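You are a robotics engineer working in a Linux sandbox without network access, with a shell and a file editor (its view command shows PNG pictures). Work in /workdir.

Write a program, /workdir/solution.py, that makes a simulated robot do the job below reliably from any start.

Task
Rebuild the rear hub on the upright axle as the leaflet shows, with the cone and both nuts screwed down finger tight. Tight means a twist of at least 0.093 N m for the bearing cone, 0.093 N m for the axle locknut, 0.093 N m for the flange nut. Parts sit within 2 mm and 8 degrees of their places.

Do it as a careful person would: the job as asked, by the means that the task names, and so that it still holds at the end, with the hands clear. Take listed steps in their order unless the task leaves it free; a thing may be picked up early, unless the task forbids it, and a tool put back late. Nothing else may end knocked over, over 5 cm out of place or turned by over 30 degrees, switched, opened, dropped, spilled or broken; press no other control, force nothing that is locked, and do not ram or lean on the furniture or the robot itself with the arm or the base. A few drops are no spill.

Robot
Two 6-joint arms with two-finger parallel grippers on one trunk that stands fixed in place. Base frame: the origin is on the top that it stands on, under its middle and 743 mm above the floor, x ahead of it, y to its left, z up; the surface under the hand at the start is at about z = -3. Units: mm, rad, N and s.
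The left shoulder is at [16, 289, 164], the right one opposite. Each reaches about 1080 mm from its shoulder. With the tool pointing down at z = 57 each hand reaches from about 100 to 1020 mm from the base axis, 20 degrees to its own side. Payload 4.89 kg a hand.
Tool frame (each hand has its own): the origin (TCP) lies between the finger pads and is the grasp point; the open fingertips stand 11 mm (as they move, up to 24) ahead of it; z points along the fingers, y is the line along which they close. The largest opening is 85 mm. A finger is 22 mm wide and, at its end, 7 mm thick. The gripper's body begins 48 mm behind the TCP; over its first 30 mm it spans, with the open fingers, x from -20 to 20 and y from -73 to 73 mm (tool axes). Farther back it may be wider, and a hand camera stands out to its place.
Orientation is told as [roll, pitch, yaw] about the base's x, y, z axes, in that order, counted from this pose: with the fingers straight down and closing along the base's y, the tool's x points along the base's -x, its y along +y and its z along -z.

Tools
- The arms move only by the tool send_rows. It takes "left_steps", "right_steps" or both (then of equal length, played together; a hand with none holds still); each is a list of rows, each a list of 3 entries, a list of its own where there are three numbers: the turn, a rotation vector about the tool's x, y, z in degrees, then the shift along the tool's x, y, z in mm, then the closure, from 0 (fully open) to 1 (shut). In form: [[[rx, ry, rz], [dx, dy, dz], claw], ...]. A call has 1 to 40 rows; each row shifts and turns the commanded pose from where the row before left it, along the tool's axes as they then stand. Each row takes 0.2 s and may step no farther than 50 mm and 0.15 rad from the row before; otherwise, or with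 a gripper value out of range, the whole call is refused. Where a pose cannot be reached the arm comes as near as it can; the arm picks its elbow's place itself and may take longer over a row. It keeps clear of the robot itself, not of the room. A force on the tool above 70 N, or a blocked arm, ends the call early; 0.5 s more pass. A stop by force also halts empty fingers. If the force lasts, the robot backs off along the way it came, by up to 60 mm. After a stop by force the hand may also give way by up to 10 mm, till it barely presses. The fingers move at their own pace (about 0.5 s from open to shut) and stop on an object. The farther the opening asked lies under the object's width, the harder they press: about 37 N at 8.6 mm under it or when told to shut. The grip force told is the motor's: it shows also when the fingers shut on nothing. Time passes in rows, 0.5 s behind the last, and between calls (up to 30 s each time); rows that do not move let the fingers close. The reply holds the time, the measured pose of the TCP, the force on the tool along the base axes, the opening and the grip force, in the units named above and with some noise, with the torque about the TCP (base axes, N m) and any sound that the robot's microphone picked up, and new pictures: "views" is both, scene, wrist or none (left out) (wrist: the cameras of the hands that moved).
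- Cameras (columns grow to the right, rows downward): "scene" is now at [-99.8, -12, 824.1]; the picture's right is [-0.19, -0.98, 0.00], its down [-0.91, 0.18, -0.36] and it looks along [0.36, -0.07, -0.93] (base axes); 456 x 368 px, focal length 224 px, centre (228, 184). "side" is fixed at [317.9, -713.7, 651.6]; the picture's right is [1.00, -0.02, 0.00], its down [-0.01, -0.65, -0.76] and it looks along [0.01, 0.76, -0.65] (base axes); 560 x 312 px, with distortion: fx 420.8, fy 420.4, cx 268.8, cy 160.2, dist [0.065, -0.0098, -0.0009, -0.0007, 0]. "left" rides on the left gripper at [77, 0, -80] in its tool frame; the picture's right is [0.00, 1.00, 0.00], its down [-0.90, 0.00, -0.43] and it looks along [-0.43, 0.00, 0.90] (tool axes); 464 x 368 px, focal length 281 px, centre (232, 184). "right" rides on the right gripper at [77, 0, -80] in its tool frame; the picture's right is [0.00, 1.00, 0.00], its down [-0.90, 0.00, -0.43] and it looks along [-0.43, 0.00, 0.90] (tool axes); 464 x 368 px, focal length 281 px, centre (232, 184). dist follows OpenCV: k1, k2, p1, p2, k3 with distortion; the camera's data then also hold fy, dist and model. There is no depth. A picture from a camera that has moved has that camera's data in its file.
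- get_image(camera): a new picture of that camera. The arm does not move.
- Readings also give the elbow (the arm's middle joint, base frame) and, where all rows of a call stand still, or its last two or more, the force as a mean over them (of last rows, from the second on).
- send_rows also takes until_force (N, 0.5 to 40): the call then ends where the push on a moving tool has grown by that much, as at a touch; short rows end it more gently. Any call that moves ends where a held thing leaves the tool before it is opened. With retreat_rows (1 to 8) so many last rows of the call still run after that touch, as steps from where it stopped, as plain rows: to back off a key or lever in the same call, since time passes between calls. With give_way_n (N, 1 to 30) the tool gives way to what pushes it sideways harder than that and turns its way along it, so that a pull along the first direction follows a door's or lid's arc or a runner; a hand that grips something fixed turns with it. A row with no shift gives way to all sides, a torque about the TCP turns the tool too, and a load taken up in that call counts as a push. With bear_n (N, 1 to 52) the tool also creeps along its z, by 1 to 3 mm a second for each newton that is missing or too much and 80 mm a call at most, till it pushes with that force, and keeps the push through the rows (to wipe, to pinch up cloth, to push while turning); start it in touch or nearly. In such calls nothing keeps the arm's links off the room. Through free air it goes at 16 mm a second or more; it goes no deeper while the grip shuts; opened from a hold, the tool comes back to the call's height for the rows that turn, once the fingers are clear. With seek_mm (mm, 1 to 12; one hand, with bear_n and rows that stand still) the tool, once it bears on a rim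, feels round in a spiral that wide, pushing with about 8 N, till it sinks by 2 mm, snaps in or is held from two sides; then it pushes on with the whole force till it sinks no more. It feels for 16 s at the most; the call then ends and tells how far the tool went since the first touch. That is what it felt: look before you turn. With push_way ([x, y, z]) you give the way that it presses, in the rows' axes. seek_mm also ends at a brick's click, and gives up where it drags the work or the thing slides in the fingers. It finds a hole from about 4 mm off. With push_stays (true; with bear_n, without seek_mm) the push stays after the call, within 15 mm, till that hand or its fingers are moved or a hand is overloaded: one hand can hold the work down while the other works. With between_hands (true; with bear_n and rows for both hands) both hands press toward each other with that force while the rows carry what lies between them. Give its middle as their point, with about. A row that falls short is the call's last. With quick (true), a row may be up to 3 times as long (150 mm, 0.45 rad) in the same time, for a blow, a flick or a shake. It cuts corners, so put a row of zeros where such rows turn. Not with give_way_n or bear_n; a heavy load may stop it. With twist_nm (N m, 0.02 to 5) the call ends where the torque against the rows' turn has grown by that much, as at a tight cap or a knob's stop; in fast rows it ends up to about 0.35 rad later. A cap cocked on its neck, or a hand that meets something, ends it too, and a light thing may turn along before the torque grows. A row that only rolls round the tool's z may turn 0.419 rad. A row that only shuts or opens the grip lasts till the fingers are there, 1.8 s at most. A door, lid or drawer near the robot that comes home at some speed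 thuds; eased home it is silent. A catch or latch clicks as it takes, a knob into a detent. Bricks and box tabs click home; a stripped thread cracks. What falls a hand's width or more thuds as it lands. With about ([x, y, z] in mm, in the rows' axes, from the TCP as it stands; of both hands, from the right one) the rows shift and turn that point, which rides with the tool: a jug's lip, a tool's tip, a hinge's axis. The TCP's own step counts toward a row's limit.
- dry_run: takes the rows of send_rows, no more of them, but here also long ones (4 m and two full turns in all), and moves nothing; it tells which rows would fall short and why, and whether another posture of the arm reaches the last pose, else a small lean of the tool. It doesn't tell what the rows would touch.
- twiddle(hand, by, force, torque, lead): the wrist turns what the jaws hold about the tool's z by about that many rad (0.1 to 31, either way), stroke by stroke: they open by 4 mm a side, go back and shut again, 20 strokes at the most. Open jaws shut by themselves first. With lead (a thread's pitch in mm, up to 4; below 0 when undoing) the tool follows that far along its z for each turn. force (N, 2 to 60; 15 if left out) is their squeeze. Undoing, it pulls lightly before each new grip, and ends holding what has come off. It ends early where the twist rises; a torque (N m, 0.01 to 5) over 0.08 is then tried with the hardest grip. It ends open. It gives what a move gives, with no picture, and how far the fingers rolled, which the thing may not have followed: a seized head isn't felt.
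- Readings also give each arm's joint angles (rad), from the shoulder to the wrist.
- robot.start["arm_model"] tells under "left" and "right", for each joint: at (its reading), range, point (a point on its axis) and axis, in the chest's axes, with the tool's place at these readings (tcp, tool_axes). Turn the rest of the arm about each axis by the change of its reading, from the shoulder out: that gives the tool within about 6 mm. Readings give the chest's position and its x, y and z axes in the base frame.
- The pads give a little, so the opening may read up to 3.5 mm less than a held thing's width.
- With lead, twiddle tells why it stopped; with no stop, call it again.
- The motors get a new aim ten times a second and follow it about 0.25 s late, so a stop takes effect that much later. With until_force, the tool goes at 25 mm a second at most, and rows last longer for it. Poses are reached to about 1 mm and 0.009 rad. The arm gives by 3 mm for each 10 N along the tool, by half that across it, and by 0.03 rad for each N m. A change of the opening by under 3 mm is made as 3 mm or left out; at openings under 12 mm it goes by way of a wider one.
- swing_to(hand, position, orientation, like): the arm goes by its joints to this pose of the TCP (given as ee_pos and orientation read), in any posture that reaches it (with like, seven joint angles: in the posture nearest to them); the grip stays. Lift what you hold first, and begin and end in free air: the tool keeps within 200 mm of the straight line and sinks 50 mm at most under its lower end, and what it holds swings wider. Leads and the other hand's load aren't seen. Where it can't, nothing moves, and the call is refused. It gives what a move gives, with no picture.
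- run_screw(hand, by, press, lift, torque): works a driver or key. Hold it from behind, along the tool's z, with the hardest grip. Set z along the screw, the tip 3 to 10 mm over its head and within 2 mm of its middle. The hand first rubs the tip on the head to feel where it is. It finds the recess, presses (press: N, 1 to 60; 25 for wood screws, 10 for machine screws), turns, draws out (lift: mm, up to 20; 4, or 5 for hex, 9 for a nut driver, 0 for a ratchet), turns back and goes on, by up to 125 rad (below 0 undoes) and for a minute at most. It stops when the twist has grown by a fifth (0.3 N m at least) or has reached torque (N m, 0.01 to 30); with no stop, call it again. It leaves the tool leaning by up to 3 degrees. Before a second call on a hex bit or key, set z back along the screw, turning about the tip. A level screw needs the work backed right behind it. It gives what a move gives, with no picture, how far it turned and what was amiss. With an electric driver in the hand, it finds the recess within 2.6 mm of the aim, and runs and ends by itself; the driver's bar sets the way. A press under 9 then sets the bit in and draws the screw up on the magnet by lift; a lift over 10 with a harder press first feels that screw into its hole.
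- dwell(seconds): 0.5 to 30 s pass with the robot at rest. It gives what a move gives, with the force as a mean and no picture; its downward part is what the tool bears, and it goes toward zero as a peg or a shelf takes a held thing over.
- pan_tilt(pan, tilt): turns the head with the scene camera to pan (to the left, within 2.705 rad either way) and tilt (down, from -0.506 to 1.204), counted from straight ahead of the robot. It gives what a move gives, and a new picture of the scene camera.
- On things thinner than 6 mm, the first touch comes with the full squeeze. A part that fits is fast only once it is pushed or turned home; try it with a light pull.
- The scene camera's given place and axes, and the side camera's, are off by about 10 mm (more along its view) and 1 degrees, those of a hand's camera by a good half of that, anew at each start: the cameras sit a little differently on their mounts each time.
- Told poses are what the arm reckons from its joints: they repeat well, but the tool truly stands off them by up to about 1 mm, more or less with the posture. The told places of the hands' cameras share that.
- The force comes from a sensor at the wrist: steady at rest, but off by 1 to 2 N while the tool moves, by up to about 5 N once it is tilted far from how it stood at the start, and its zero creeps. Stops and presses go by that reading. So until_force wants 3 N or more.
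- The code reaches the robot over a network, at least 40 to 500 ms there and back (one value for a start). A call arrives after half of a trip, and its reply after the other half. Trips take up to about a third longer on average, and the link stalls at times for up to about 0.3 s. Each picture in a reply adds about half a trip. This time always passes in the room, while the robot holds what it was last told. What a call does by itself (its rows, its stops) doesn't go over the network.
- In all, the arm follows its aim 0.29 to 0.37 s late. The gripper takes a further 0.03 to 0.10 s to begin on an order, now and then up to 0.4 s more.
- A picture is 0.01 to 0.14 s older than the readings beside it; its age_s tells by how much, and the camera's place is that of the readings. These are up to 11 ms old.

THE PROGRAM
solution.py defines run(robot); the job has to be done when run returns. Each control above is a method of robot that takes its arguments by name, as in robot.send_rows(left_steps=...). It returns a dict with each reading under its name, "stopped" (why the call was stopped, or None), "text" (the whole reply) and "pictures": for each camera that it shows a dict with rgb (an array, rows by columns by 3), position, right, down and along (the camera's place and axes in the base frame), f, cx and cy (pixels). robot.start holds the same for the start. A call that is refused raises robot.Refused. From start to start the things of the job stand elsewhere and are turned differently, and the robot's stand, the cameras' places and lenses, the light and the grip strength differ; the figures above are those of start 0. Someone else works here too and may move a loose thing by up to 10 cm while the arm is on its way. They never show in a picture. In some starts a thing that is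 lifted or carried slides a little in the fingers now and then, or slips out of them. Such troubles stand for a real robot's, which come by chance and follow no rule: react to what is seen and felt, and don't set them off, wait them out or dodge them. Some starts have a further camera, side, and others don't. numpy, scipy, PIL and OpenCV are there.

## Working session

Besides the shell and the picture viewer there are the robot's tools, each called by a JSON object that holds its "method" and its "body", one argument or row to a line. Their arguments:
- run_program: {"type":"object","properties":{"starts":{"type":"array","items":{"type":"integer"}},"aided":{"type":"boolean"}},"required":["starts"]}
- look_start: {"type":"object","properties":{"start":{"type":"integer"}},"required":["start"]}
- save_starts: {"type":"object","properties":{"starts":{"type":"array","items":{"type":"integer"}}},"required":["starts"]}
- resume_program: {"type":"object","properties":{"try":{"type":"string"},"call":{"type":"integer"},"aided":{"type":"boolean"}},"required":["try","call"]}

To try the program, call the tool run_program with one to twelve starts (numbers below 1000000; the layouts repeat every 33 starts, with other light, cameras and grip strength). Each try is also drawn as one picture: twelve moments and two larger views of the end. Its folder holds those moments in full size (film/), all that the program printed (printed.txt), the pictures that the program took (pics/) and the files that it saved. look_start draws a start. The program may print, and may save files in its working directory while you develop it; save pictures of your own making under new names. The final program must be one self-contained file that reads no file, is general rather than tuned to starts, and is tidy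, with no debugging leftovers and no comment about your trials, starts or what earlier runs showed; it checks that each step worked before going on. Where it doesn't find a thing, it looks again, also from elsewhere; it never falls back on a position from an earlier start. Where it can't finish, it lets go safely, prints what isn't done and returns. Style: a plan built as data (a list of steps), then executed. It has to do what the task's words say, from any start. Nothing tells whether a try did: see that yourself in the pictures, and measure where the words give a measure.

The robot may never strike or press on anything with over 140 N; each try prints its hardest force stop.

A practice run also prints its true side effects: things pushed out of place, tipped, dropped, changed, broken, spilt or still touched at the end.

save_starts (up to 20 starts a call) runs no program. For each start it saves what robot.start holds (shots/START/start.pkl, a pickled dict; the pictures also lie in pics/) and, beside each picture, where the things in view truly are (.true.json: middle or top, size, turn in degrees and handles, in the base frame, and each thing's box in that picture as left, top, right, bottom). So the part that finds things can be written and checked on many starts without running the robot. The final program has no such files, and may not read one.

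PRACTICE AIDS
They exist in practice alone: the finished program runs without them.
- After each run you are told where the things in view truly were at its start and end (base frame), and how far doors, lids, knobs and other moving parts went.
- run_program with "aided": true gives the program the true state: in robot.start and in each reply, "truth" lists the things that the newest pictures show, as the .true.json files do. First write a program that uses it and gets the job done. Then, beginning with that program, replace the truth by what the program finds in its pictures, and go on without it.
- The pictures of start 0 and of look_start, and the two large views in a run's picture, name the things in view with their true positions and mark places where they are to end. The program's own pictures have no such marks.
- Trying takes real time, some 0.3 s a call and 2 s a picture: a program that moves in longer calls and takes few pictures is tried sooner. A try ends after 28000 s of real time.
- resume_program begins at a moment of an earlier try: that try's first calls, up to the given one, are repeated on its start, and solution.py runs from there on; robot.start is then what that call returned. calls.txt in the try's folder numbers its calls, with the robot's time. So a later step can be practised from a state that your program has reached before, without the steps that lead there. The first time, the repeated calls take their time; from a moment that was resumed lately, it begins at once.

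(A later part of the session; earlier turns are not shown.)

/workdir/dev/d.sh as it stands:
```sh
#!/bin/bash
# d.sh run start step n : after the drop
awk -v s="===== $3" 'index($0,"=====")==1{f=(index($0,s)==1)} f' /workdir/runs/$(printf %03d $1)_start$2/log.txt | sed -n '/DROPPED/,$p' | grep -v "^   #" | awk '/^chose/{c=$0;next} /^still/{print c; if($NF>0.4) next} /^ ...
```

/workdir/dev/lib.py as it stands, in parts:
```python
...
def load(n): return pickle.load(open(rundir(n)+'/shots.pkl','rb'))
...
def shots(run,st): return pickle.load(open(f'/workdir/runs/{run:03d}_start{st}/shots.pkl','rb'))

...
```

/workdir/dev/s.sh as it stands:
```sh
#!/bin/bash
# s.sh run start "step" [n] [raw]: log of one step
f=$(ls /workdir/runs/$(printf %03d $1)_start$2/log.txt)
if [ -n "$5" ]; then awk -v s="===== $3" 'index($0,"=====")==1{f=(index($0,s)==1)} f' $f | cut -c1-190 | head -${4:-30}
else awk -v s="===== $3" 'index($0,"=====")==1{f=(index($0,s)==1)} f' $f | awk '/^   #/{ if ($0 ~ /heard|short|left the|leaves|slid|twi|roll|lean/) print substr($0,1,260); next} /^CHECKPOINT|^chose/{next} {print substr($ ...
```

{"method": "run_program", "body": {
  "starts": [150,151,152,153,154,155],
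  "aided": true
}}

```text
start 150: the program ran to its end; ended at 868 s after 454 calls; force stops 0; side effects: none; picture: runs/037_start150/film.png
truly, at the start (base frame, mm): hub shell middle [302.0, 393.0, 41.0], turned -84.0 degrees; freehub body middle [176.0, 40.0, 10.0], turned -109.0 degrees; wide shim middle [207.0, 393.0, 10.0], turned -84.0 degrees; ball cage middle [215.0, 321.0, 12.0], turned -84.0 degrees; dust seal middle [222.0, 256.0, 11.0], turned -84.0 degrees; ball cage middle [360.0, -31.0, 12.0], turned -91.0 degrees; dust seal middle [356.0, -167.0, 11.0], turned -91.0 degrees; axle spacer middle [300.0, -29.0, 13.0], turned -91.0 degrees; thin washer middle [298.0, -97.0, 10.0], turned -91.0 degrees; thin washer middle [296.0, -165.0, 10.0], turned -91.0 degrees; serrated washer middle [238.0, -96.0, 10.0], turned -91.0 degrees; bearing cone middle [442.0, -109.0, 0.0], turned -136.0 degrees; axle locknut middle [240.0, -28.0, 12.0], turned -91.0 degrees; flange nut middle [236.0, -164.0, 14.0], turned -91.0 degrees; hub leaflet middle [533.0, 152.0, 124.0], turned -82.0 degrees; club jersey middle [448.0, -355.0, 27.0], its own corners (two of the hem, then the upper outer ends) [[367.0, -360.0, -7.0], [441.0, -333.0, -7.0], [475.0, -451.0, -7.0], [380.0, -289.0, -5.0]], the middle of its top edge [545.0, -398.0, -7.0], 17% lying open
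truly, at the end (base frame, mm): hub shell middle [302.0, 393.0, 41.0], turned -84.0 degrees; freehub body middle [176.0, 40.0, 10.0], turned -109.0 degrees; wide shim middle [207.0, 393.0, 10.0], turned -84.0 degrees; ball cage middle [215.0, 321.0, 12.0], turned -84.0 degrees; dust seal middle [410.0, 60.0, -6.0], turned -145.0 degrees; ball cage middle [362.0, -37.0, 12.0], turned -91.0 degrees; dust seal middle [359.0, -174.0, 11.0], turned -91.0 degrees; axle spacer middle [169.0, 120.0, -4.0], turned -45.0 degrees; thin washer middle [170.0, 150.0, -7.0], turned 44.0 degrees; thin washer middle [307.0, -152.0, 2.0], turned 85.0 degrees; serrated washer middle [240.0, -102.0, 10.0], turned -91.0 degrees; bearing cone middle [442.0, -109.0, 0.0], turned -136.0 degrees; axle locknut middle [242.0, -34.0, 12.0], turned -91.0 degrees; flange nut middle [239.0, -170.0, 14.0], turned -91.0 degrees; hub leaflet middle [533.0, 152.0, 124.0], turned -82.0 degrees; axle stand middle [282.0, 119.0, 92.0], turned -84.0 degrees
first thin washer 1
second thin washer 1
failed wide shim
lower dust seal 1

start 151: the program ran to its end; ended at 961 s after 367 calls; force stops 0; side effects: none; picture: runs/037_start151/film.png
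truly, at the start (base frame, mm): hub shell middle [369.0, 334.0, 39.0], turned -94.0 degrees; freehub body middle [321.0, 189.0, 17.0], turned -121.0 degrees; wide shim middle [275.0, 350.0, 8.0], turned -94.0 degrees; ball cage middle [270.0, 278.0, 11.0], turned -94.0 degrees; dust seal middle [266.0, 212.0, 10.0], turned -94.0 degrees; ball cage middle [339.0, -68.0, 11.0], turned -88.0 degrees; dust seal middle [344.0, -204.0, 10.0], turned -88.0 degrees; axle spacer middle [279.0, -70.0, 11.0], turned -88.0 degrees; thin washer middle [281.0, -138.0, 8.0], turned -88.0 degrees; thin washer middle [284.0, -206.0, 8.0], turned -88.0 degrees; serrated washer middle [221.0, -141.0, 9.0], turned -88.0 degrees; bearing cone middle [150.0, -170.0, -1.0], turned 114.0 degrees; axle locknut middle [219.0, -73.0, 10.0], turned -88.0 degrees; flange nut middle [224.0, -209.0, 13.0], turned -88.0 degrees; hub leaflet middle [577.0, 39.0, 123.0], turned -99.0 degrees; nut board middle [281.0, -138.0, 0.0], turned -88.0 degrees
truly, at the end (base frame, mm): hub shell middle [369.0, 334.0, 39.0], turned -94.0 degrees; freehub body middle [320.0, 189.0, 17.0], turned -121.0 degrees; wide shim middle [275.0, 350.0, 8.0], turned -94.0 degrees; ball cage middle [169.0, 30.0, -6.0], turned -162.0 degrees; dust seal middle [266.0, 212.0, 10.0], turned -94.0 degrees; ball cage middle [355.0, -81.0, 11.0], turned -90.0 degrees; dust seal middle [353.0, -217.0, 10.0], turned -90.0 degrees; axle spacer middle [294.0, -81.0, 11.0], turned -90.0 degrees; thin washer middle [202.0, 120.0, -9.0], turned -47.0 degrees; thin washer middle [293.0, -216.0, 8.0], turned -90.0 degrees; serrated washer middle [171.0, 90.0, -8.0], turned -95.0 degrees; bearing cone middle [150.0, -170.0, -1.0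], turned 114.0 degrees; axle locknut middle [201.0, 62.0, -7.0], turned -125.0 degrees; flange nut middle [233.0, -216.0, 13.0], turned -90.0 degrees; axle stand middle [301.0, 74.0, 91.0], turned -93.0 degrees; nut board middle [294.0, -149.0, 0.0], turned -90.0 degrees
first thin washer 1
second thin washer 3
serrated washer 1
lower ball cage 1

start 152: the program ran to its end; ended at 1067 s after 409 calls; force stops 0; side effects: none; picture: runs/037_start152/film.png
truly, at the start (base frame, mm): hub shell middle [358.0, 189.0, 42.0], turned -86.0 degrees; freehub body middle [349.0, 41.0, 20.0], turned 23.0 degrees; wide shim middle [262.0, 192.0, 11.0], turned -86.0 degrees; ball cage middle [267.0, 120.0, 14.0], turned -86.0 degrees; dust seal middle [272.0, 54.0, 13.0], turned -86.0 degrees; ball cage middle [384.0, -215.0, 14.0], turned -88.0 degrees; dust seal middle [388.0, -351.0, 13.0], turned -88.0 degrees; axle spacer middle [324.0, -217.0, 14.0], turned -88.0 degrees; thin washer middle [326.0, -285.0, 11.0], turned -88.0 degrees; thin washer middle [328.0, -352.0, 11.0], turned -88.0 degrees; serrated washer middle [266.0, -286.0, 12.0], turned -88.0 degrees; bearing cone middle [220.0, -286.0, 2.0], turned -4.0 degrees; axle locknut middle [264.0, -218.0, 13.0], turned -88.0 degrees; flange nut middle [268.0, -354.0, 16.0], turned -88.0 degrees; hub leaflet middle [591.0, -30.0, 126.0], turned -84.0 degrees; club jersey middle [443.0, -561.0, 29.0], its own corners (two of the hem, then the upper outer ends) [[362.0, -559.0, -5.0], [438.0, -538.0, -5.0], [462.0, -659.0, -6.0], [380.0, -490.0, -4.0]], the middle of its top edge [537.0, -611.0, -5.0], 17% lying open
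truly, at the end (base frame, mm): hub shell middle [358.0, 189.0, 42.0], turned -86.0 degrees; freehub body middle [349.0, 41.0, 20.0], turned 23.0 degrees; wide shim middle [262.0, 192.0, 11.0], turned -86.0 degrees; ball cage middle [267.0, 120.0, 14.0], turned -86.0 degrees; dust seal middle [269.0, -8.0, 14.0], turned -122.0 degrees; ball cage middle [385.0, -231.0, 14.0], turned -89.0 degrees; dust seal middle [199.0, -31.0, -3.0], turned -139.0 degrees; axle spacer middle [296.0, -190.0, 1.0], turned -98.0 degrees; thin washer middle [196.0, -44.0, -6.0], turned 21.0 degrees; thin washer middle [200.0, -151.0, -6.0], turned -44.0 degrees; serrated washer middle [170.0, -121.0, -5.0], turned -28.0 degrees; bearing cone middle [220.0, -286.0, 2.0], turned -4.0 degrees; axle locknut middle [171.0, -60.0, -4.0], turned 1.0 degrees; flange nut middle [269.0, -369.0, 16.0], turned -89.0 degrees; axle stand middle [315.0, -75.0, 94.0], turned -88.0 degrees; shell board middle [317.0, 126.0, 3.0], turned -86.0 degrees
first thin washer 1
first thin washer 2
serrated washer 1
second thin washer 1
lower dust seal 1

start 153: the program ran to its end; ended at 1687 s after 651 calls; force stops 0; side effects: none; picture: runs/037_start153/film.png
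truly, at the start (base frame, mm): hub shell middle [377.0, 192.0, 46.0], turned -97.0 degrees; freehub body middle [156.0, 12.0, 15.0], turned -101.0 degrees; wide shim middle [284.0, 213.0, 15.0], turned -97.0 degrees; ball cage middle [275.0, 142.0, 17.0], turned -97.0 degrees; dust seal middle [267.0, 76.0, 16.0], turned -97.0 degrees; ball cage middle [338.0, -218.0, 17.0], turned -98.0 degrees; dust seal middle [319.0, -353.0, 16.0], turned -98.0 degrees; axle spacer middle [278.0, -210.0, 18.0], turned -98.0 degrees; thin washer middle [269.0, -277.0, 14.0], turned -98.0 degrees; thin washer middle [260.0, -345.0, 14.0], turned -98.0 degrees; serrated washer middle [210.0, -269.0, 15.0], turned -98.0 degrees; bearing cone middle [192.0, -113.0, 5.0], turned -24.0 degrees; axle locknut middle [219.0, -202.0, 17.0], turned -98.0 degrees; flange nut middle [201.0, -337.0, 19.0], turned -98.0 degrees; hub leaflet middle [542.0, -106.0, 129.0], turned -91.0 degrees; club jersey middle [349.0, -570.0, 32.0], its own corners (two of the hem, then the upper outer ends) [[270.0, -556.0, -2.0], [347.0, -547.0, -2.0], [354.0, -670.0, -2.0], [298.0, -490.0, -1.0]], the middle of its top edge [434.0, -633.0, -2.0], 17% lying open
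truly, at the end (base frame, mm): hub shell middle [377.0, 192.0, 46.0], turned -97.0 degrees; freehub body middle [156.0, 12.0, 15.0], turned -101.0 degrees; wide shim middle [284.0, 213.0, 15.0], turned -97.0 degrees; ball cage middle [275.0, 142.0, 17.0], turned -97.0 degrees; dust seal middle [267.0, 76.0, 16.0], turned -97.0 degrees; ball cage middle [342.0, -227.0, 17.0], turned -97.0 degrees; dust seal middle [325.0, -362.0, 16.0], turned -97.0 degrees; axle spacer middle [140.0, -90.0, 1.0], turned 147.0 degrees; thin washer middle [410.0, -30.0, -3.0], turned -154.0 degrees; thin washer middle [265.0, -355.0, 14.0], turned -97.0 degrees; serrated washer middle [136.0, -153.0, -2.0], turned -153.0 degrees; bearing cone middle [192.0, -113.0, 5.0], turned -24.0 degrees; axle locknut middle [222.0, -213.0, 17.0], turned -97.0 degrees; flange nut middle [207.0, -348.0, 19.0], turned -97.0 degrees; axle stand middle [295.0, -70.0, 97.0], turned -97.0 degrees; nut board middle [274.0, -288.0, 7.0], turned -97.0 degrees
first thin washer 3
second thin washer 5
failed serrated washer
axle spacer 1

start 154: the program ran to its end; ended at 1290 s after 424 calls; force stops 0; side effects: none; picture: runs/037_start154/film.png
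truly, at the start (base frame, mm): hub shell middle [317.0, 270.0, 43.0], turned 62.0 degrees; freehub body middle [408.0, 276.0, 17.0], turned 150.0 degrees; wide shim middle [252.0, 285.0, 12.0], turned -97.0 degrees; ball cage middle [243.0, 213.0, 14.0], turned -97.0 degrees; dust seal middle [234.0, 148.0, 13.0], turned -97.0 degrees; ball cage middle [330.0, -161.0, 14.0], turned -100.0 degrees; dust seal middle [306.0, -295.0, 13.0], turned -100.0 degrees; axle spacer middle [270.0, -150.0, 15.0], turned -100.0 degrees; thin washer middle [259.0, -217.0, 12.0], turned -100.0 degrees; thin washer middle [247.0, -284.0, 12.0], turned -100.0 degrees; serrated washer middle [200.0, -207.0, 12.0], turned -100.0 degrees; bearing cone middle [147.0, -213.0, 3.0], turned -177.0 degrees; axle locknut middle [211.0, -140.0, 14.0], turned -100.0 degrees; flange nut middle [188.0, -274.0, 16.0], turned -100.0 degrees; hub leaflet middle [545.0, -25.0, 127.0], turned -87.0 degrees; club jersey middle [372.0, -501.0, 29.0], its own corners (two of the hem, then the upper outer ends) [[291.0, -494.0, -4.0], [368.0, -478.0, -5.0], [384.0, -600.0, -5.0], [314.0, -426.0, -3.0]], the middle of its top edge [462.0, -557.0, -5.0], 17% lying open
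truly, at the end (base frame, mm): 
first thin washer 1
serrated washer 1
failed second thin washer
freehub body 1

start 155: the program ran to its end; ended at 874 s after 323 calls; force stops 0; side effects: none; picture: runs/037_start155/film.png
truly, at the start (base frame, mm): hub shell middle [391.0, 215.0, 40.0], turned -102.0 degrees; freehub body middle [145.0, 127.0, 9.0], turned 108.0 degrees; wide shim middle [301.0, 244.0, 9.0], turned -102.0 degrees; ball cage middle [285.0, 174.0, 11.0], turned -102.0 degrees; dust seal middle [271.0, 110.0, 11.0], turned -102.0 degrees; ball cage middle [319.0, -191.0, 11.0], turned -102.0 degrees; dust seal middle [290.0, -324.0, 11.0], turned -102.0 degrees; axle spacer middle [260.0, -179.0, 12.0], turned -102.0 degrees; thin washer middle [246.0, -245.0, 9.0], turned -102.0 degrees; thin washer middle [231.0, -312.0, 9.0], turned -102.0 degrees; serrated washer middle [187.0, -232.0, 9.0], turned -102.0 degrees; axle locknut middle [201.0, -166.0, 11.0], turned -102.0 degrees; flange nut middle [173.0, -299.0, 14.0], turned -102.0 degrees; hub leaflet middle [518.0, -112.0, 124.0], turned -98.0 degrees; club jersey middle [293.0, -542.0, 26.0], its own corners (two of the hem, then the upper outer ends) [[215.0, -520.0, -7.0], [293.0, -518.0, -8.0], [288.0, -641.0, -8.0], [249.0, -458.0, -6.0]], the middle of its top edge [372.0, -613.0, -7.0], 17% lying open; shell board middle [335.0, 165.0, 1.0], turned -102.0 degrees
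truly, at the end (base frame, mm): hub shell middle [391.0, 214.0, 40.0], turned -102.0 degrees; freehub body middle [145.0, 127.0, 9.0], turned 108.0 degrees; wide shim middle [380.0, -119.0, -8.0], turned -68.0 degrees; ball cage middle [286.0, 173.0, 11.0], turned -102.0 degrees; dust seal middle [272.0, 110.0, 11.0], turned -102.0 degrees; ball cage middle [320.0, -193.0, 11.0], turned -103.0 degrees; dust seal middle [291.0, -327.0, 11.0], turned -103.0 degrees; axle spacer middle [262.0, -180.0, 12.0], turned -103.0 degrees; thin washer middle [169.0, -60.0, -8.0], turned 48.0 degrees; thin washer middle [170.0, -91.0, -8.0], turned -89.0 degrees; serrated washer middle [189.0, -234.0, 9.0], turned -103.0 degrees; bearing cone middle [145.0, -204.0, 0.0], turned -11.0 degrees; axle locknut middle [203.0, -167.0, 11.0], turned -103.0 degrees; flange nut middle [174.0, -300.0, 14.0], turned -103.0 degrees; shell board middle [335.0, 165.0, 1.0], turned -102.0 degrees; axle stand middle [285.0, -39.0, 92.0], turned -102.0 degrees
first thin washer 1
wide shim 1
second thin washer 1
failed bearing cone
```

```bash
cd /workdir; cat dev/moved.py | head -30; python3 - <<'EOF'
import pickle,numpy as np
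for s in (150,151,152,153,155):
    L=pickle.load(open(f'/workdir/runs/037_start{s}/shots.pkl','rb'))
    last=None
    for i,e in enumerate(L):
        for t in e['truth'] or []:
            if t['name'] in('nut board',):
                c=np.array(t['centre'])
                if last is not None and np.linalg.norm(c-last[0])>1.5: print(s,last[1:],i,e['t'],e['tag'],c-last[0])
                last=(c,i,e['t'])
EOF
```

```text
from lib import *
run=int(sys.argv[1])
for d in sorted(glob.glob(f'../runs/{run:03d}_*')):
    last={}
    for i,s in enumerate(pickle.load(open(d+'/shots.pkl','rb'))):
        for t in s['truth'] or []:
            n=t['name']; c=np.array(t['centre'])
            if n in ('axle stand','nut board','shell board','hub leaflet','club jersey','red towel') or (n in('hub shell','freehub body','bearing cone') and n!=s['tag'] and c[2]<60):
                if n in last and np.linalg.norm(c-last[n][0])>1.8: print(d[12:],n,last[n][0],'->',c,'t',last[n][1],s['t'],s['tag'],'yaw',last[n][2],t.get('yaw'))
                last[n]=(c,s['t'],t.get('yaw'))
150 (43, 306.3) 44 316.8 first thin washer [ 0. -2.  0.]
150 (45, 318.4) 46 329.5 first thin washer [ 2. -6.  0.]
151 (41, 301.6) 42 312.7 first thin washer [ 4. -2.  0.]
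151 (43, 314.6) 44 326.5 first thin washer [ 3. -2.  0.]
151 (45, 328.4) 46 344.3 first thin washer [ 4. -3.  0.]
151 (47, 347.2) 49 378.7 second thin washer [ 2. -3.  0.]
152 (41, 300.1) 42 311.2 first thin washer [ 0. -3.  0.]
152 (43, 312.9) 44 324.0 first thin washer [ 0. -6.  0.]
152 (45, 325.7) 46 337.0 first thin washer [ 1. -5.  0.]
153 (41, 331.1) 42 347.3 first thin washer [ 1. -5.  0.]
153 (45, 364.6) 46 391.6 first thin washer [ 2. -5.  0.]
155 (41, 294.0) 54 407.7 wide shim [ 1. -2.  0.]
```

```bash
cd /workdir && sed -n '/DROPPED/,$p' runs/037_start152/log.txt | awk '$4>285 || !/^   #/' | sed -n '/recognised.*off .[ -]*0/,$p' | cut -c1-130 | head -46
```

```text
recognised [ 335.78 -301.97    3.45] 8.35 0.65 [] TRUE off [ 0.2 -0.  -0.5] tilt 180
   # 93 dry True [ 340.79 -302.78   29.06] -9.01
chose -9.01 10.0 0 0.69 0.69
   # 94 dry True [ 340.79 -302.78   29.06] -9.01
chose -9.01 10.0 0 0.69 0.69
   # 95 l 300.1 [ 340.5 -303.7   40.4] F [0.1 0.4 1. ] Tz 0.01 o 28.8 0.1
still there [-0.32 -0.07  0.  ] 0.56
   # 96 l 301.5 [ 340.7 -304.    33.6] F [0.5 1.3 0.5] Tz -0.01 o 28.8 0.2
   # 97 l 304.1 [ 340.9 -303.6   27.1] F [0.  0.4 2.8] Tz 0.01 o 28.8 0.2
   # 98 l 306.1 [ 341.  -303.6   27.5] F [-1.8 -1.4  4.6] Tz 0.03 o 21.6 0.0
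   # 99 l 307.5 [ 341.  -303.5   29.3] F [-0.3  1.1  7.2] Tz -0.02 o 11.6 0.0
grasped 11.6 0.0
   # 100 l 309.7 [ 341.  -303.5   29.5] F [-0.2  1.2 -0.1] Tz -0.02 o 29.6 0.2
   # 101 l 311.2 [ 340.7 -303.6   47.8] F [ 0.2  0.9 -0.2] Tz -0.03 o 29.6 0.1
   # 102 dry True [ 340.35 -303.47   29.06] -0.01
chose -0.01 10.0 0 0.84 0.84
   # 103 l 312.9 [ 340.5 -303.9   40. ] F [0.5 0.8 0.9] Tz -0.01 o 29.6 0.1
still there [-0.17  0.11  0.  ] 0.61
   # 104 l 314.4 [ 340.7 -303.4   32.6] F [0.2 0.5 0.3] Tz 0.0 o 29.6 0.0
   # 105 l 317.1 [ 341.3 -303.1   27.2] F [0.3 1.  1.3] Tz -0.01 o 29.6 0.1 stopped in row 9 (left hand): the force on the tool ch
touched -1.86 [0.3 1.  1.3]
   # 106 l 318.1 [ 341.3 -303.1   27.1] F [-0.2  1.8  4.5] Tz -0.01 o 29.6 0.9
   # 107 l 319.5 [ 341.  -303.7   27.6] F [0.5 0.  5.4] Tz -0.02 o 21.2 0.0
   # 108 l 320.9 [ 341.  -304.2   28.6] F [-0.3  0.6  7.3] Tz -0.01 o 13.2 0.1
grasped 13.2 0.1
   # 109 l 322.6 [ 340.9 -304.1   28.7] F [0.4 0.5 0. ] Tz -0.01 o 29.2 0.0
   # 110 l 324.0 [ 341.4 -303.    48. ] F [0.3 0.8 0.4] Tz -0.03 o 29.2 0.0
   # 111 dry True [ 343.79 -303.16   29.06] 8.99
chose 8.99 10.0 0 0.79 0.79
   # 112 l 325.7 [ 343.2 -302.8   40.2] F [0.4 0.2 0.7] Tz 0.02 o 29.2 0.1
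still there [0.14 0.15 0.  ] 0.5
   # 113 l 327.2 [ 343.3 -303.    33. ] F [-0.5  0.9  1.3] Tz -0.01 o 29.2 0.0
   # 114 l 330.1 [ 344.  -303.5   27.2] F [0.4 1.  1.9] Tz -0.02 o 29.6 0.3 stopped in row 9 (left hand): the force on the tool ch
touched -1.86 [0.4 1.  1.9]
   # 115 l 331.1 [ 344.  -303.5   27.2] F [-0.1  1.9  5.1] Tz -0.02 o 29.6 0.1
   # 116 l 332.5 [ 343.9 -303.7   27.5] F [-0.4  2.   6. ] Tz -0.03 o 19.2 0.2
   # 117 l 333.9 [ 343.8 -304.    29.1] F [-0.9  3.4  7.5] Tz -0.06 o 11.2 1.0
grasped 11.2 1.0
   # 118 l 335.7 [ 343.8 -304.    29.2] F [0.1 1.5 0.6] Tz -0.03 o 29.6 0.0
   # 119 l 337.0 [ 344.1 -303.1   48.1] F [0.  0.  0.6] Tz -0.01 o 29.6 0.1
   # 120 dry True [ 346.79 -307.32   29.06] -27.01
chose -27.01 10.0 0 0.7 0.7
   # 121 l 339.8 [ 346.2 -307.    40.3] F [-0.7  1.1  0.6] Tz 0.0 o 29.6 0.0
still there [-0.08  0.39  0.  ] 0.52
   # 122 l 341.2 [ 346.2 -307.    32.7] F [0.  0.9 0.1] Tz 0.01 o 29.6 0.1
   # 123 l 344.1 [ 346.5 -307.3   27.1] F [0.1 0.2 1.2] Tz 0.02 o 29.6 0.1 stopped in row 9 (left hand): the force on the tool cha
```

```bash
cd /workdir && sed -n '15,300p' src/c_vision.py
```

```text
def sample(image, pixels, order=cv2.INTER_LINEAR):
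    pixels = pixels.astype(np.float32)
    return cv2.remap(image, pixels[..., 0], pixels[..., 1], order, borderMode=cv2.BORDER_REPLICATE)


class View:
    """One picture of a hand camera. `mount` is the correction of its told place (mm, mrad)."""

    def __init__(self, picture, tcp, opening, mount):
        axes = Rotation.from_matrix(np.array([picture[k] for k in ("right", "down", "along")]).T).as_matrix()
        self.tool = Pose(tcp, axes @ TOLD_CAMERA_AXES.T)
        self.told = Pose(self.tool.out([76.3, -0.6, -80]), axes)
        self.focal, self.middle = picture["f"], np.array([picture["cx"], picture["cy"]]) - 0.5
        self.rgb = np.asarray(picture["rgb"], np.float32)
        self.remount(mount)
        self.clear = np.pad(np.ones(np.subtract(self.rgb.shape[:2], 4), np.float32), 2)
        self.ignore_fingers(opening)
        smooth = cv2.GaussianBlur(self.rgb, (0, 0), 0.6)
        self.dx, self.dy = (cv2.Scharr(smooth, -1, *way, scale=1 / 32) for way in ((1, 0), (0, 1)))
        xx, yy, xy = (self.dx ** 2).sum(2), (self.dy ** 2).sum(2), (self.dx * self.dy).sum(2)
        self.grain = float(np.sqrt(np.median(xx + yy))) + 0.3
        self.flow = np.dstack([xx - yy, 2 * xy]) * (self.clear / (xx + yy + (3 * self.grain) ** 2))[..., None]

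    def remount(self, mount):
        self.camera = self.told @ Pose(mount[:3], turn(mount[3:] / 1000))

    def ignore(self, corners):
        """Leaves out the part of the picture that a convex thing covers."""
        cv2.fillConvexPoly(self.clear, cv2.convexHull(np.round(self.project(corners)).astype(np.int32)), 0)

    def ignore_fingers(self, opening):
        tip, inner = finger_length(opening) - 2, opening / 2
        for xs, ys, zs in (((-12, 12), (inner - 0.7, inner + 9), (tip - 40, tip)),
                           ((-9, 9), (inner, inner + 18), (tip - 40, tip - 3)),
                           ((-21, 21), (min(inner, 12), 76), (-48, tip - 36))):
            for side in (1, -1):
                self.ignore(self.tool.out([(x, side * y, z) for x in xs for y in ys for z in zs]))

    def colours(self, points):
        return np.sqrt(sample(cv2.GaussianBlur(self.rgb, (0, 0), 1.0), self.project(points)[None])[0])

    def project(self, points):
        local = self.camera.into(points)
        return local[..., :2] / np.maximum(local[..., 2:], 1.0) * self.focal + self.middle

    def onto(self, pixels, z):
        slope = (np.asarray(pixels) - self.middle) / self.focal
        ray = np.concatenate([slope, np.ones_like(slope[..., :1])], -1) @ self.camera.rot.T
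        return self.camera.pos + ray * (z - self.camera.pos[2]) / np.minimum(ray[..., 2:], -1e-3)

    def trace(self, shape, pose):
        """The shape's visible edge points, with their pixels and their normals in the picture."""
        points, tangents = shape.outline(pose.into(self.camera.pos))
        pixels = self.project(pose.out(points))
        along = unit(self.project(pose.out(points + 0.05 * tangents)) - pixels)
        return points, pixels, along[:, ::-1] * [1, -1]

    def snap(self, shape, pose, reach, anywhere=False):
        """Edge points of the shape, the picture's edges near them, their normals, and how many were sought."""
        points, pixels, normals = self.trace(shape, pose)
        if not anywhere:
            seen = sample(self.clear, pixels[None])[0] > 0.99
            points, pixels, normals = points[seen], pixels[seen], normals[seen]
        if not len(points):
            return points, pixels, normals, 0
        steps = np.arange(-reach - 0.5, reach + 0.51, 0.5)
        line = pixels[:, None] + steps[:, None] * normals[:, None]
        dx, dy = (sample(image, line, cv2.INTER_CUBIC) for image in (self.dx, self.dy))
        nx, ny = normals.T[..., None, None]
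        across, along = np.linalg.norm(dx * nx + dy * ny, axis=2), np.linalg.norm(dy * nx - dx * ny, axis=2)
        before, here, after = across[:, :-2], across[:, 1:-1], across[:, 2:]
        peak = (here >= before) & (here > after) & (here > 1.5 * self.grain) & (here > 2 * along[:, 1:-1])
        best = (peak * np.sqrt(here) * np.exp(-(steps[1:-1] / reach) ** 2)).argmax(1)
        before, here, after, found = (a[np.arange(len(best)), best] for a in (before, here, after, peak))
        offset = steps[best + 1] + 0.25 * (before - after) / np.minimum(before - 2 * here + after, -1e-6)
        return points[found], (pixels + offset[:, None] * normals)[found], normals[found], len(points)

    def agreement(self, shape, pose, places):
        """How well the picture's edges run along the shape's, for the shape shifted to each place."""
        _, pixels, normals = self.trace(shape, pose)
        middle = pose.out(shape.centre)
        shifts = self.project(middle + places - pose.pos) - self.project(middle)
        flow = sample(self.flow, pixels + shifts[:, None])
        wanted = np.c_[normals[:, 0] ** 2 - normals[:, 1] ** 2, 2 * normals[:, 0] * normals[:, 1]]
        return flow.reshape(len(places), -1) @ wanted.ravel().astype(np.float32) / len(pixels)

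    def finger_contrast(self, shifts):
        """How much darker the open fingers' pads are than what lies beside them, if shifted in the tool's axes."""
        outward = np.where(np.abs(PADS.tangents[:, 1:2]) > 0.5, 1.5 * UP, -Y * np.sign(PADS.points[:, 1:2]))
        grey = np.log(self.rgb.max(2) + 60)
        inside, outside = (sample(grey, self.project(self.tool.out(PADS.points + way * outward + shifts[:, None])))
                           for way in (-0.9, 0.9))
        return np.minimum(outside - inside, 0.45).mean(1)


@dataclass
class Fit:
    pose: Pose
    match: float


def ranked(fits):
    return sorted(fits, key=lambda fit: -fit.match)


def best_of(fits):
    return ranked(fits)[0]


def grid(reach, step, a=X, b=Y):
    ticks = np.arange(-round(reach / step), round(reach / step) + 1) * step
    return (ticks[:, None, None] * a + ticks[None, :, None] * b).reshape(-1, 3)


def slide(views, shape, pose, shifts):
    """The best of the shifted poses."""
    score = np.mean([view.agreement(shape, pose, pose.pos + shifts) for view in views], 0)
    return Fit(pose.shifted(shifts[score.argmax()]), float(score.max()))


def refine(views, shape, pose, slack, frame=np.eye(3), reaches=(3, 2, 1.5, 1.5)):
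    """Pulls a shape onto the pictures' edges; the match is the share of its outline that lies on one.

    `slack` tells how far the pose may be off along and about the axes of `frame` (mm, degrees).
    """
    scale = np.r_[slack[:3], np.radians(slack[3:])]
    middle = pose.out(shape.centre)

    def moved(x):
        rot = turn(frame @ (x * scale)[3:]) @ pose.rot
        return Pose(middle + frame @ (x * scale)[:3] - rot @ shape.centre, rot)

    def misses(x):
        now = moved(x)
        return np.concatenate([((edges - view.project(now.out(points))) * normals).sum(1)
                               for view, (points, edges, normals, _) in zip(views, snapped)])

    x = np.zeros(6)
    for reach in reaches:
        snapped = [view.snap(shape, moved(x), reach) for view in views]
        miss = misses(x)
        slope = np.array([(miss - misses(x + 1e-3 * way)) / 1e-3 for way in np.eye(6)])
        for _ in range(3):
            weight = 1 / (1 + (miss / (0.3 * reach)) ** 2)
            step = np.linalg.solve(slope * weight @ slope.T + np.eye(6), slope * weight @ miss - x)
            x, miss = x + step, miss - step @ slope
    sought = sum(entry[3] for entry in snapped)
    return Fit(moved(x), float(np.exp(-miss ** 2).sum() / max(sought, 30)))


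def attitudes(shape, tilts, step):
    """Ways for a part to lie, about `step` degrees apart."""
    return [about(UP, yaw) @ about(Y, tilt) for tilt in tilts if tilt <= shape.steepest
            for yaw in np.linspace(0, 360, max(1, round(360 / step * np.sin(np.radians(tilt)))), endpoint=False)]


def blots(views, earlier, shape, level, known):
    """Places where something like this shape stands out, with how plainly; `known` discs are left out.

    It stands out from the `earlier` pictures of the same views if there are any, else from what is around it.
    """
    step, radius = 2.0, shape.size
    places = np.dstack(np.meshgrid(np.arange(-60, 760, step), np.arange(-700, 700, step), level))
    total, count = np.zeros((2, *places.shape[:2]))
    unknown = np.ones(total.shape, bool)
    for middle, reach in known:
        unknown &= np.linalg.norm(flat(places - middle), axis=2) > reach + 2

    def from_above(view):
        return 16 * np.sqrt(sample(view.rgb, view.project(places)))

    for view, old in zip_longest(views, earlier):
        top = from_above(view)
        usual = from_above(old) if old else cv2.medianBlur(top.astype(np.uint8), int(4.5 * radius / step) | 1)
        darker = usual - top
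        odd = np.clip((darker if shape.dark else np.abs(darker)).max(2) / 40, 0, 1) * unknown
        clear = ndimage.minimum_filter(sample(view.clear, view.project(places)), int(2 * radius / step)) > 0.99
        weight = clear * (300 / np.linalg.norm(places - view.camera.pos, axis=2)) ** 2
        inner, outer = (cv2.GaussianBlur(odd, (0, 0), share * radius / step) for share in (0.6, 1.6))
        total, count = total + weight * (inner - outer), count + weight
    score = total / (count + 0.1)
    peaks = (score == ndimage.maximum_filter(score, int(2 * radius / step))) & (score > 0.04)
    order = np.argsort(-score[peaks])[:10 if earlier else 30]
    return list(zip(places[peaks][order], score[peaks][order]))


def sightings(views, shape, places, levels):
    """Rough poses of this shape over the (place, plainness) pairs as seen from afar, the likeliest first."""
    shifts = np.vstack([grid(2 + shape.size / 2, 1 + shape.size / 30) + z * UP for z in levels])
    fits = []
    for place, plainness in places:
        patch = place + grid(shape.size, shape.size)
        seeing = [view for view in views if sample(view.clear, view.project(patch)[None]).min() > 0]
        seeing = sorted(seeing, key=lambda view: np.linalg.norm(view.camera.pos - place))[:3]
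        if seeing:
            fit = best_of(slide(seeing, shape, shape.resting(place, rot), shifts)
                          for rot in attitudes(shape, (0, 18, 90, 180), 30))
            fits.append(Fit(fit.pose, fit.match + plainness / 2 - 0.1 / len(seeing)))
    return ranked(fits)


def recognise(views, shape, near, table):
    """The pose of a part that lies near a place in whatever way, from close pictures."""
    shifts = np.vstack([grid(4 + shape.radius / 4, 1.2) + z * UP for z in np.arange(0, 22, 1.5)])
    rough = [slide(views, shape, shape.resting(at_height(near, table), rot), shifts)
             for rot in attitudes(shape, range(0, 181, 18), 20)]
    tried = [rough[0], rough[-1], *sorted(rough[1:-1], key=lambda fit: -fit.match)[:10]]
    spins = range(0, 60, 15) if shape.flats else [0]
    reaches = [reach for reach in (12, 8, 6) if reach < shape.size / 2.5] + [4, 3, 2, 1.5]
    return best_of(refine(views, shape, fit.pose.spun(spin), [2, 2, 2, 8, 8, 8], reaches=reaches)
                   for fit in tried for spin in spins)


def find_slab(view, slab, table, shade):
    """Where a plate lies that has more of `shade` than what is around it, or None."""
    step, ticks = 3.0, np.arange(-150, 151)
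    half = np.round(slab.half / step).astype(int)
    image, middle = shade(cv2.GaussianBlur(view.rgb, (0, 0), 1.0) + 4), view.onto(view.middle * [1, 0.7], table + slab.height)
    best = Fit(None, -np.inf)
    for yaw in range(-42, 43, 3):
        rot = about(UP, yaw)
        places = middle + step * (ticks[:, None, None] * rot[:, 0] + ticks[None, :, None] * rot[:, 1])
        pixels = view.project(places)
        top, clear = sample(image, pixels), ndimage.minimum_filter(sample(view.clear, pixels), 5)
        sides = []
        for axis in (0, 1):
            rise = np.clip(np.roll(top, -2, axis) - np.roll(top, 2, axis), -0.4, 0.4) * clear
            rise = ndimage.uniform_filter1d(rise, 2 * half[1 - axis], 1 - axis)
            sides += [np.roll(rise, half[axis], axis), -np.roll(rise, -half[axis], axis)]
        score = np.sort(sides, 0)[:3].mean(0)
        if score.max() > best.match:
            best = Fit(Pose(places.reshape(-1, 3)[score.argmax()], rot), score.max())
    return best.pose if refine([view], slab, best.pose, [9, 9, 9, 0, 0, 5], reaches=(6, 3, 2, 2)).match > 0.6 else None


def find_leaflet(view, near):
    """The middle of the leaflet's lower edge; it stands somewhere ahead of `near`."""
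    (depth, half, height), share = LEAFLET, np.linspace(0.05, 0.95, 10)[:, None]
    rise = np.array([depth, 0, height]) / 2
    edge = np.vstack([share * s * half * Y + 4 * UP for s in (1, -1)] + [share * rise + s * half * Y for s in (1, -1)])
    inward = 7 * np.repeat([unit(rise), unit(rise), -Y, Y], len(share), 0)
    white = np.log(cv2.GaussianBlur(view.rgb[..., 2], (0, 0), 1.5) + 4)
    places, fits = near + 130 * X + grid(160, 5), []
    for yaw in range(-24, 25, 2):
        inside, outside = (view.project(places[:, None] + (edge + s * inward) @ about(UP, yaw).T) for s in (1, -1))
        step = np.clip(sample(white, inside) - sample(white, outside), -0.4, 0.4)
        score = (step * sample(view.clear, inside) * sample(view.clear, outside)).mean(1)
        fits.append(Fit(Pose(places[score.argmax()], about(UP, yaw)), score.max()))
    return best_of(fits)


def paleness(rgb):
    return np.log(rgb[..., 0])


def blueness(rgb):
    return np.log(rgb[..., 2] / rgb[..., 1])


def calibrate(views, board):
    """The camera's true seat on the hand and the board's pose, from the board's edges and the fingertips."""
    shifts = grid(16, 0.6, Y, np.array([0.77, 0, 0.64]))
    tips = max((Fit(shifts[score.argmax()] + depth, score.max())
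                for depth in np.arange(-27, 28, 1.5)[:, None] * [-0.6, 0, 0.8]
                for score in [sum(view.finger_contrast(shifts + depth) for view in views)]), key=lambda fit: fit.match)
    x = np.r_[-tips.pose @ TOLD_CAMERA_AXES, 0, 0, 0, board.pos, board.yaw]

    def apply(x):
        for view in views:
            view.remount(x[:6])
        return Pose(x[6:9], about(UP, x[9]))

    def misses(x):
        board = apply(x)
        return np.concatenate([x[:6] / 20] + [
            weight * ((edges - view.project(pose.out(points))) * normals).sum(1)
            for view, pair in zip(views, snapped)
            for weight, pose, (points, edges, normals, _) in zip((1, 2), (board, view.tool), pair)])

    for reach in (10, 5, 2.5, 2):
        board = apply(x)
        snapped = [(view.snap(BOARD, board, reach), view.snap(FINGERTIPS, view.tool, 2.5, True)) for view in views]
        x = least_squares(misses, x, loss="cauchy", f_scale=reach / 6).x
    return x[:6], refine(views, BOARD, apply(x), np.zeros(6), reaches=(2,))
```

```bash
cd /workdir && dev/s.sh 37 150 "wide shim" 16; echo; dev/d.sh 37 154 "second thin" 30; dev/s.sh 37 155 "bearing" 16; echo;  dev/s.sh 37 153 "serrated" 24
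```

```text
===== wide shim
peg [-0.09  0.53  0.7 ] 0.74
none [3.48 4.87  inf  inf  inf  inf  inf  inf  inf  inf]
TROUBLE the right hand cannot get there
none [1.14 1.18 1.19 1.2  1.2  1.29 1.32 1.81 1.81 1.82]
peg [-0.02 -0.19 -0.04] 0.74
none [3.5  4.89  inf  inf  inf  inf  inf  inf  inf  inf]
TROUBLE the right hand cannot get there
none [1.14 1.18 1.18 1.2  1.2  1.28 1.33 1.8  1.81 1.81]
peg [0.11 0.12 0.2 ] 0.77
none [3.45 4.84  inf  inf  inf  inf  inf  inf  inf  inf]
TROUBLE the right hand cannot get there
none [1.14 1.18 1.18 1.19 1.2  1.28 1.32 1.8  1.81 1.81]
peg [0.13 0.02 0.07] 0.75
none [3.42 4.82  inf  inf  inf  inf  inf  inf  inf  inf]
TROUBLE the right hand cannot get there

DROPPED
recognised [ 248.84 -283.87    2.16] 30.44 0.37 [] TRUE off [-8.8 82.9  1.8] tilt 180
guess [170.38 -59.9   -4.07] 0.0 0.8 TRUE off [-0.4 -0.1 -0.9] tilt 0
recognised [170.49 -60.32  -4.55] 2.5 0.64 [0.6252733882697473] TRUE off [-0.5  0.3 -0.4] tilt 0
guess [ 274.15 -155.58   14.22] 18.0 0.68 TRUE off [-34.1 -45.4 -10.2] tilt 180
recognised [ 272.58 -153.38   18.93] 20.03 0.47 [0.6890110490491795] TRUE off [-32.6 -47.6 -14.9] tilt 180
guess [ 307.87 -298.68   14.89] 0.0 0.66 TRUE off [-67.9  97.7 -10.9] tilt 180
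recognised [ 307.09 -299.58   16.  ] 20.04 0.45 [0.7073231609395213] TRUE off [-67.1  98.6 -12. ] tilt 180
guess [ 248.42 -289.58   -2.78] 18.0 0.61 TRUE off [-8.4 88.6  6.8] tilt 180
recognised [ 248.71 -287.99   11.25] 23.12 0.35 [] TRUE off [-8.7 87.  -7.2] tilt 180
guess [ 306.72 -311.58   -2.78] 18.0 0.61 TRUE off [-66.7 110.6   6.8] tilt 180
recognised [ 307.96 -305.78   -0.75] 40.15 0.31 [0.6503282718264731] TRUE off [-68.  104.8   4.8] tilt 180
guess [ 262.   -223.58   -2.78] 18.0 0.5 TRUE off [-22.   22.6   6.8] tilt 180
recognised [ 261.47 -221.1    13.92] 22.68 0.35 [] TRUE off [-21.5  20.1  -9.9] tilt 180
guess [199.28 126.     1.72] 18.0 0.42 TRUE off [ -29.3 -186.    -6.7] tilt 0
recognised [199.24 124.34   4.75] 47.5 0.2 [] TRUE off [ -29.2 -184.3   -9.7] tilt 0
guess [ 360.87 -145.43    1.72] 18.0 0.42 TRUE off [-120.9  -55.6    2.3] tilt 180
recognised [ 362.43 -144.34    3.09] 21.62 0.21 [] TRUE off [-122.4  -56.7    0.9] tilt 180
guess [ 324.   -328.      1.72] 18.0 0.4 TRUE off [-84.  127.    2.3] tilt 180
recognised [ 323.3  -330.19    5.37] 37.26 0.21 [] TRUE off [-83.3 129.2  -1.4] tilt 180
guess [ 203.13 -215.58   -5.36] 0.0 0.4 TRUE off [36.9 14.6  9.4] tilt 180
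recognised [ 202.27 -208.64   12.84] 19.5 0.46 [] TRUE off [37.7  7.6 -8.8] tilt 180
chose 22.26 19.5 0.0 0.49 0.49
still there [0.23 0.13 0.  ] 0.32
grasped 15.9 19.4
TROUBLE the left hand did not get to its place: stopped in row 4 (left hand): the held thing left the tool; th
recognised [ 198.77 -208.56   11.53] 9.63 0.51 [] TRUE off [43.2  5.6 -7.5] tilt 180
chose 7.73 25.0 0 0.02 0.02
still there [ 0.87 -0.23  0.  ] 0.38
grasped 15.6 19.3

===== bearing cone
recognised [ 140.25 -221.52    0.97] 0.61 0.66 [] TRUE off [-0.3  0.5 -1. ] tilt 0
still there [-0.12 -0.12  0.  ] 0.64
grasped 16.8 15.1
   # 219 l 579.8 [ 170.1 -183.6  230.6] F [-0.4  0.2  0.5] Tz 0.02 o 22.8 0.0 heard: thud
DROPPED
recognised [ 137.02 -221.87   19.85] 123.71 0.25 [] TRUE off [  8.   17.9 -19.8] tilt 99
guess [ 204.69 -171.37    0.63] 18.0 0.84 TRUE off [-59.7 -32.6  -0.6] tilt 99
recognised [ 203.69 -167.9     6.95] 1.54 0.51 [0.6683173458100183] TRUE off [-58.7 -36.1  -7. ] tilt 99
guess [ 146.67 -202.63    0.63] 18.0 0.68 TRUE off [-1.7 -1.4 -0.6] tilt 99
recognised [ 145.55 -204.47    1.33] 97.37 0.52 [] TRUE off [-0.5  0.5 -1.3] tilt 99
none [inf inf inf inf inf inf inf inf inf inf]
TROUBLE the left hand cannot get there
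recognised [ 145.43 -205.25   -0.28] 98.0 0.48 [] TRUE off [-0.4  1.2  0.3] tilt 99
none [inf inf inf inf inf inf inf inf inf inf]
TROUBLE the right hand cannot get there

===== serrated washer
peg [ 3.94 -8.03  0.68] 0.66
still there [0.17 0.03 0.  ] 0.67
grasped 23.3 17.8
   # 383 l 1119.3 [ 227.3 -229.4  246.7] F [-0.4  1.7  0.2] Tz 0.02 o 29.5 0.0 heard: thud
DROPPED
recognised [ 218.35 -283.23   14.86] 39.03 0.73 [] TRUE off [ 0.6  0.2 -0.9] tilt 40
still there [ 0.21 -0.03  0.  ] 0.72
touched 0.93 [-1.5  1.6  1.9]
grasped 24.0 18.1
none [0.05 0.06 0.06 0.08 0.08 0.09 0.09 0.11 0.11 0.12]
TROUBLE the left hand cannot get there
   # 425 l 1169.3 [ 225.2 -290.6  157.8] F [-1.3  1.4  0.3] Tz -0.05 o 24.0 17.2 left hand out of reach, approached as far as the arm can: row 5 (row 5: joint 3 at its end (1 is at the shoulder); short by 20.0 mm and 0.0 rad)
   # 430 l 1172.5 [ 225.  -289.4  167.5] F [-1.3  1.2  0.3] Tz -0.06 o 24.0 17.0 left hand out of reach, approached as far as the arm can: row 2 (row 2: joint 3 at its end (1 is at the shoulder); short by 28.0 mm and 0.0 rad)
TROUBLE the left hand did not get to its place: fell short
   # 436 l 1176.7 [ 224.4 -288.1  173.3] F [-1.2  0.8  0.5] Tz -0.08 o 24.0 17.6 left hand out of reach, approached as far as the arm can: row 1 (row 1: joint 3 at its end (1 is at the shoulder); short by 7.0 mm and 0.0 rad)
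none [0.5  0.52 0.52 0.54 0.54 0.56 0.56 0.58 0.58 0.6 ]
   # 473 l 1193.5 [ 224.3 -286.6  180.1] F [-1.3  1.2  0.8] Tz -0.06 o 84.7 0.0 left hand out of reach, approached as far as the arm can: row 1 (row 1: joint 3 at its end (1 is at the shoulder); short by 6.0 mm and 0.0 rad)
TROUBLE the left hand did not get to its place: fell short
   # 480 l 1199.1 [ 223.6 -285.3  185.6] F [-1.6  1.3  0.6] Tz -0.08 o 84.7 0.0 left hand out of reach, approached as far as the arm can: row 1 (row 1: joint 3 at its end (1 is at the shoulder); short by 7.0 mm and 0.0 rad)
recognised [ 214.29 -279.27   17.78] 20.07 0.33 [] TRUE off [ 22.7   1.3 -10.8] tilt 0
guess [ 236.   -277.23    7.59] 0.0 0.96 TRUE off [ 1.  -0.8 -0.6] tilt 0
recognised [ 236.61 -278.3     7.2 ] 1.55 0.7 [] TRUE off [ 0.4  0.3 -0.2] tilt 0
still there [ 0.24 -0.45  0.  ] 0.66
```

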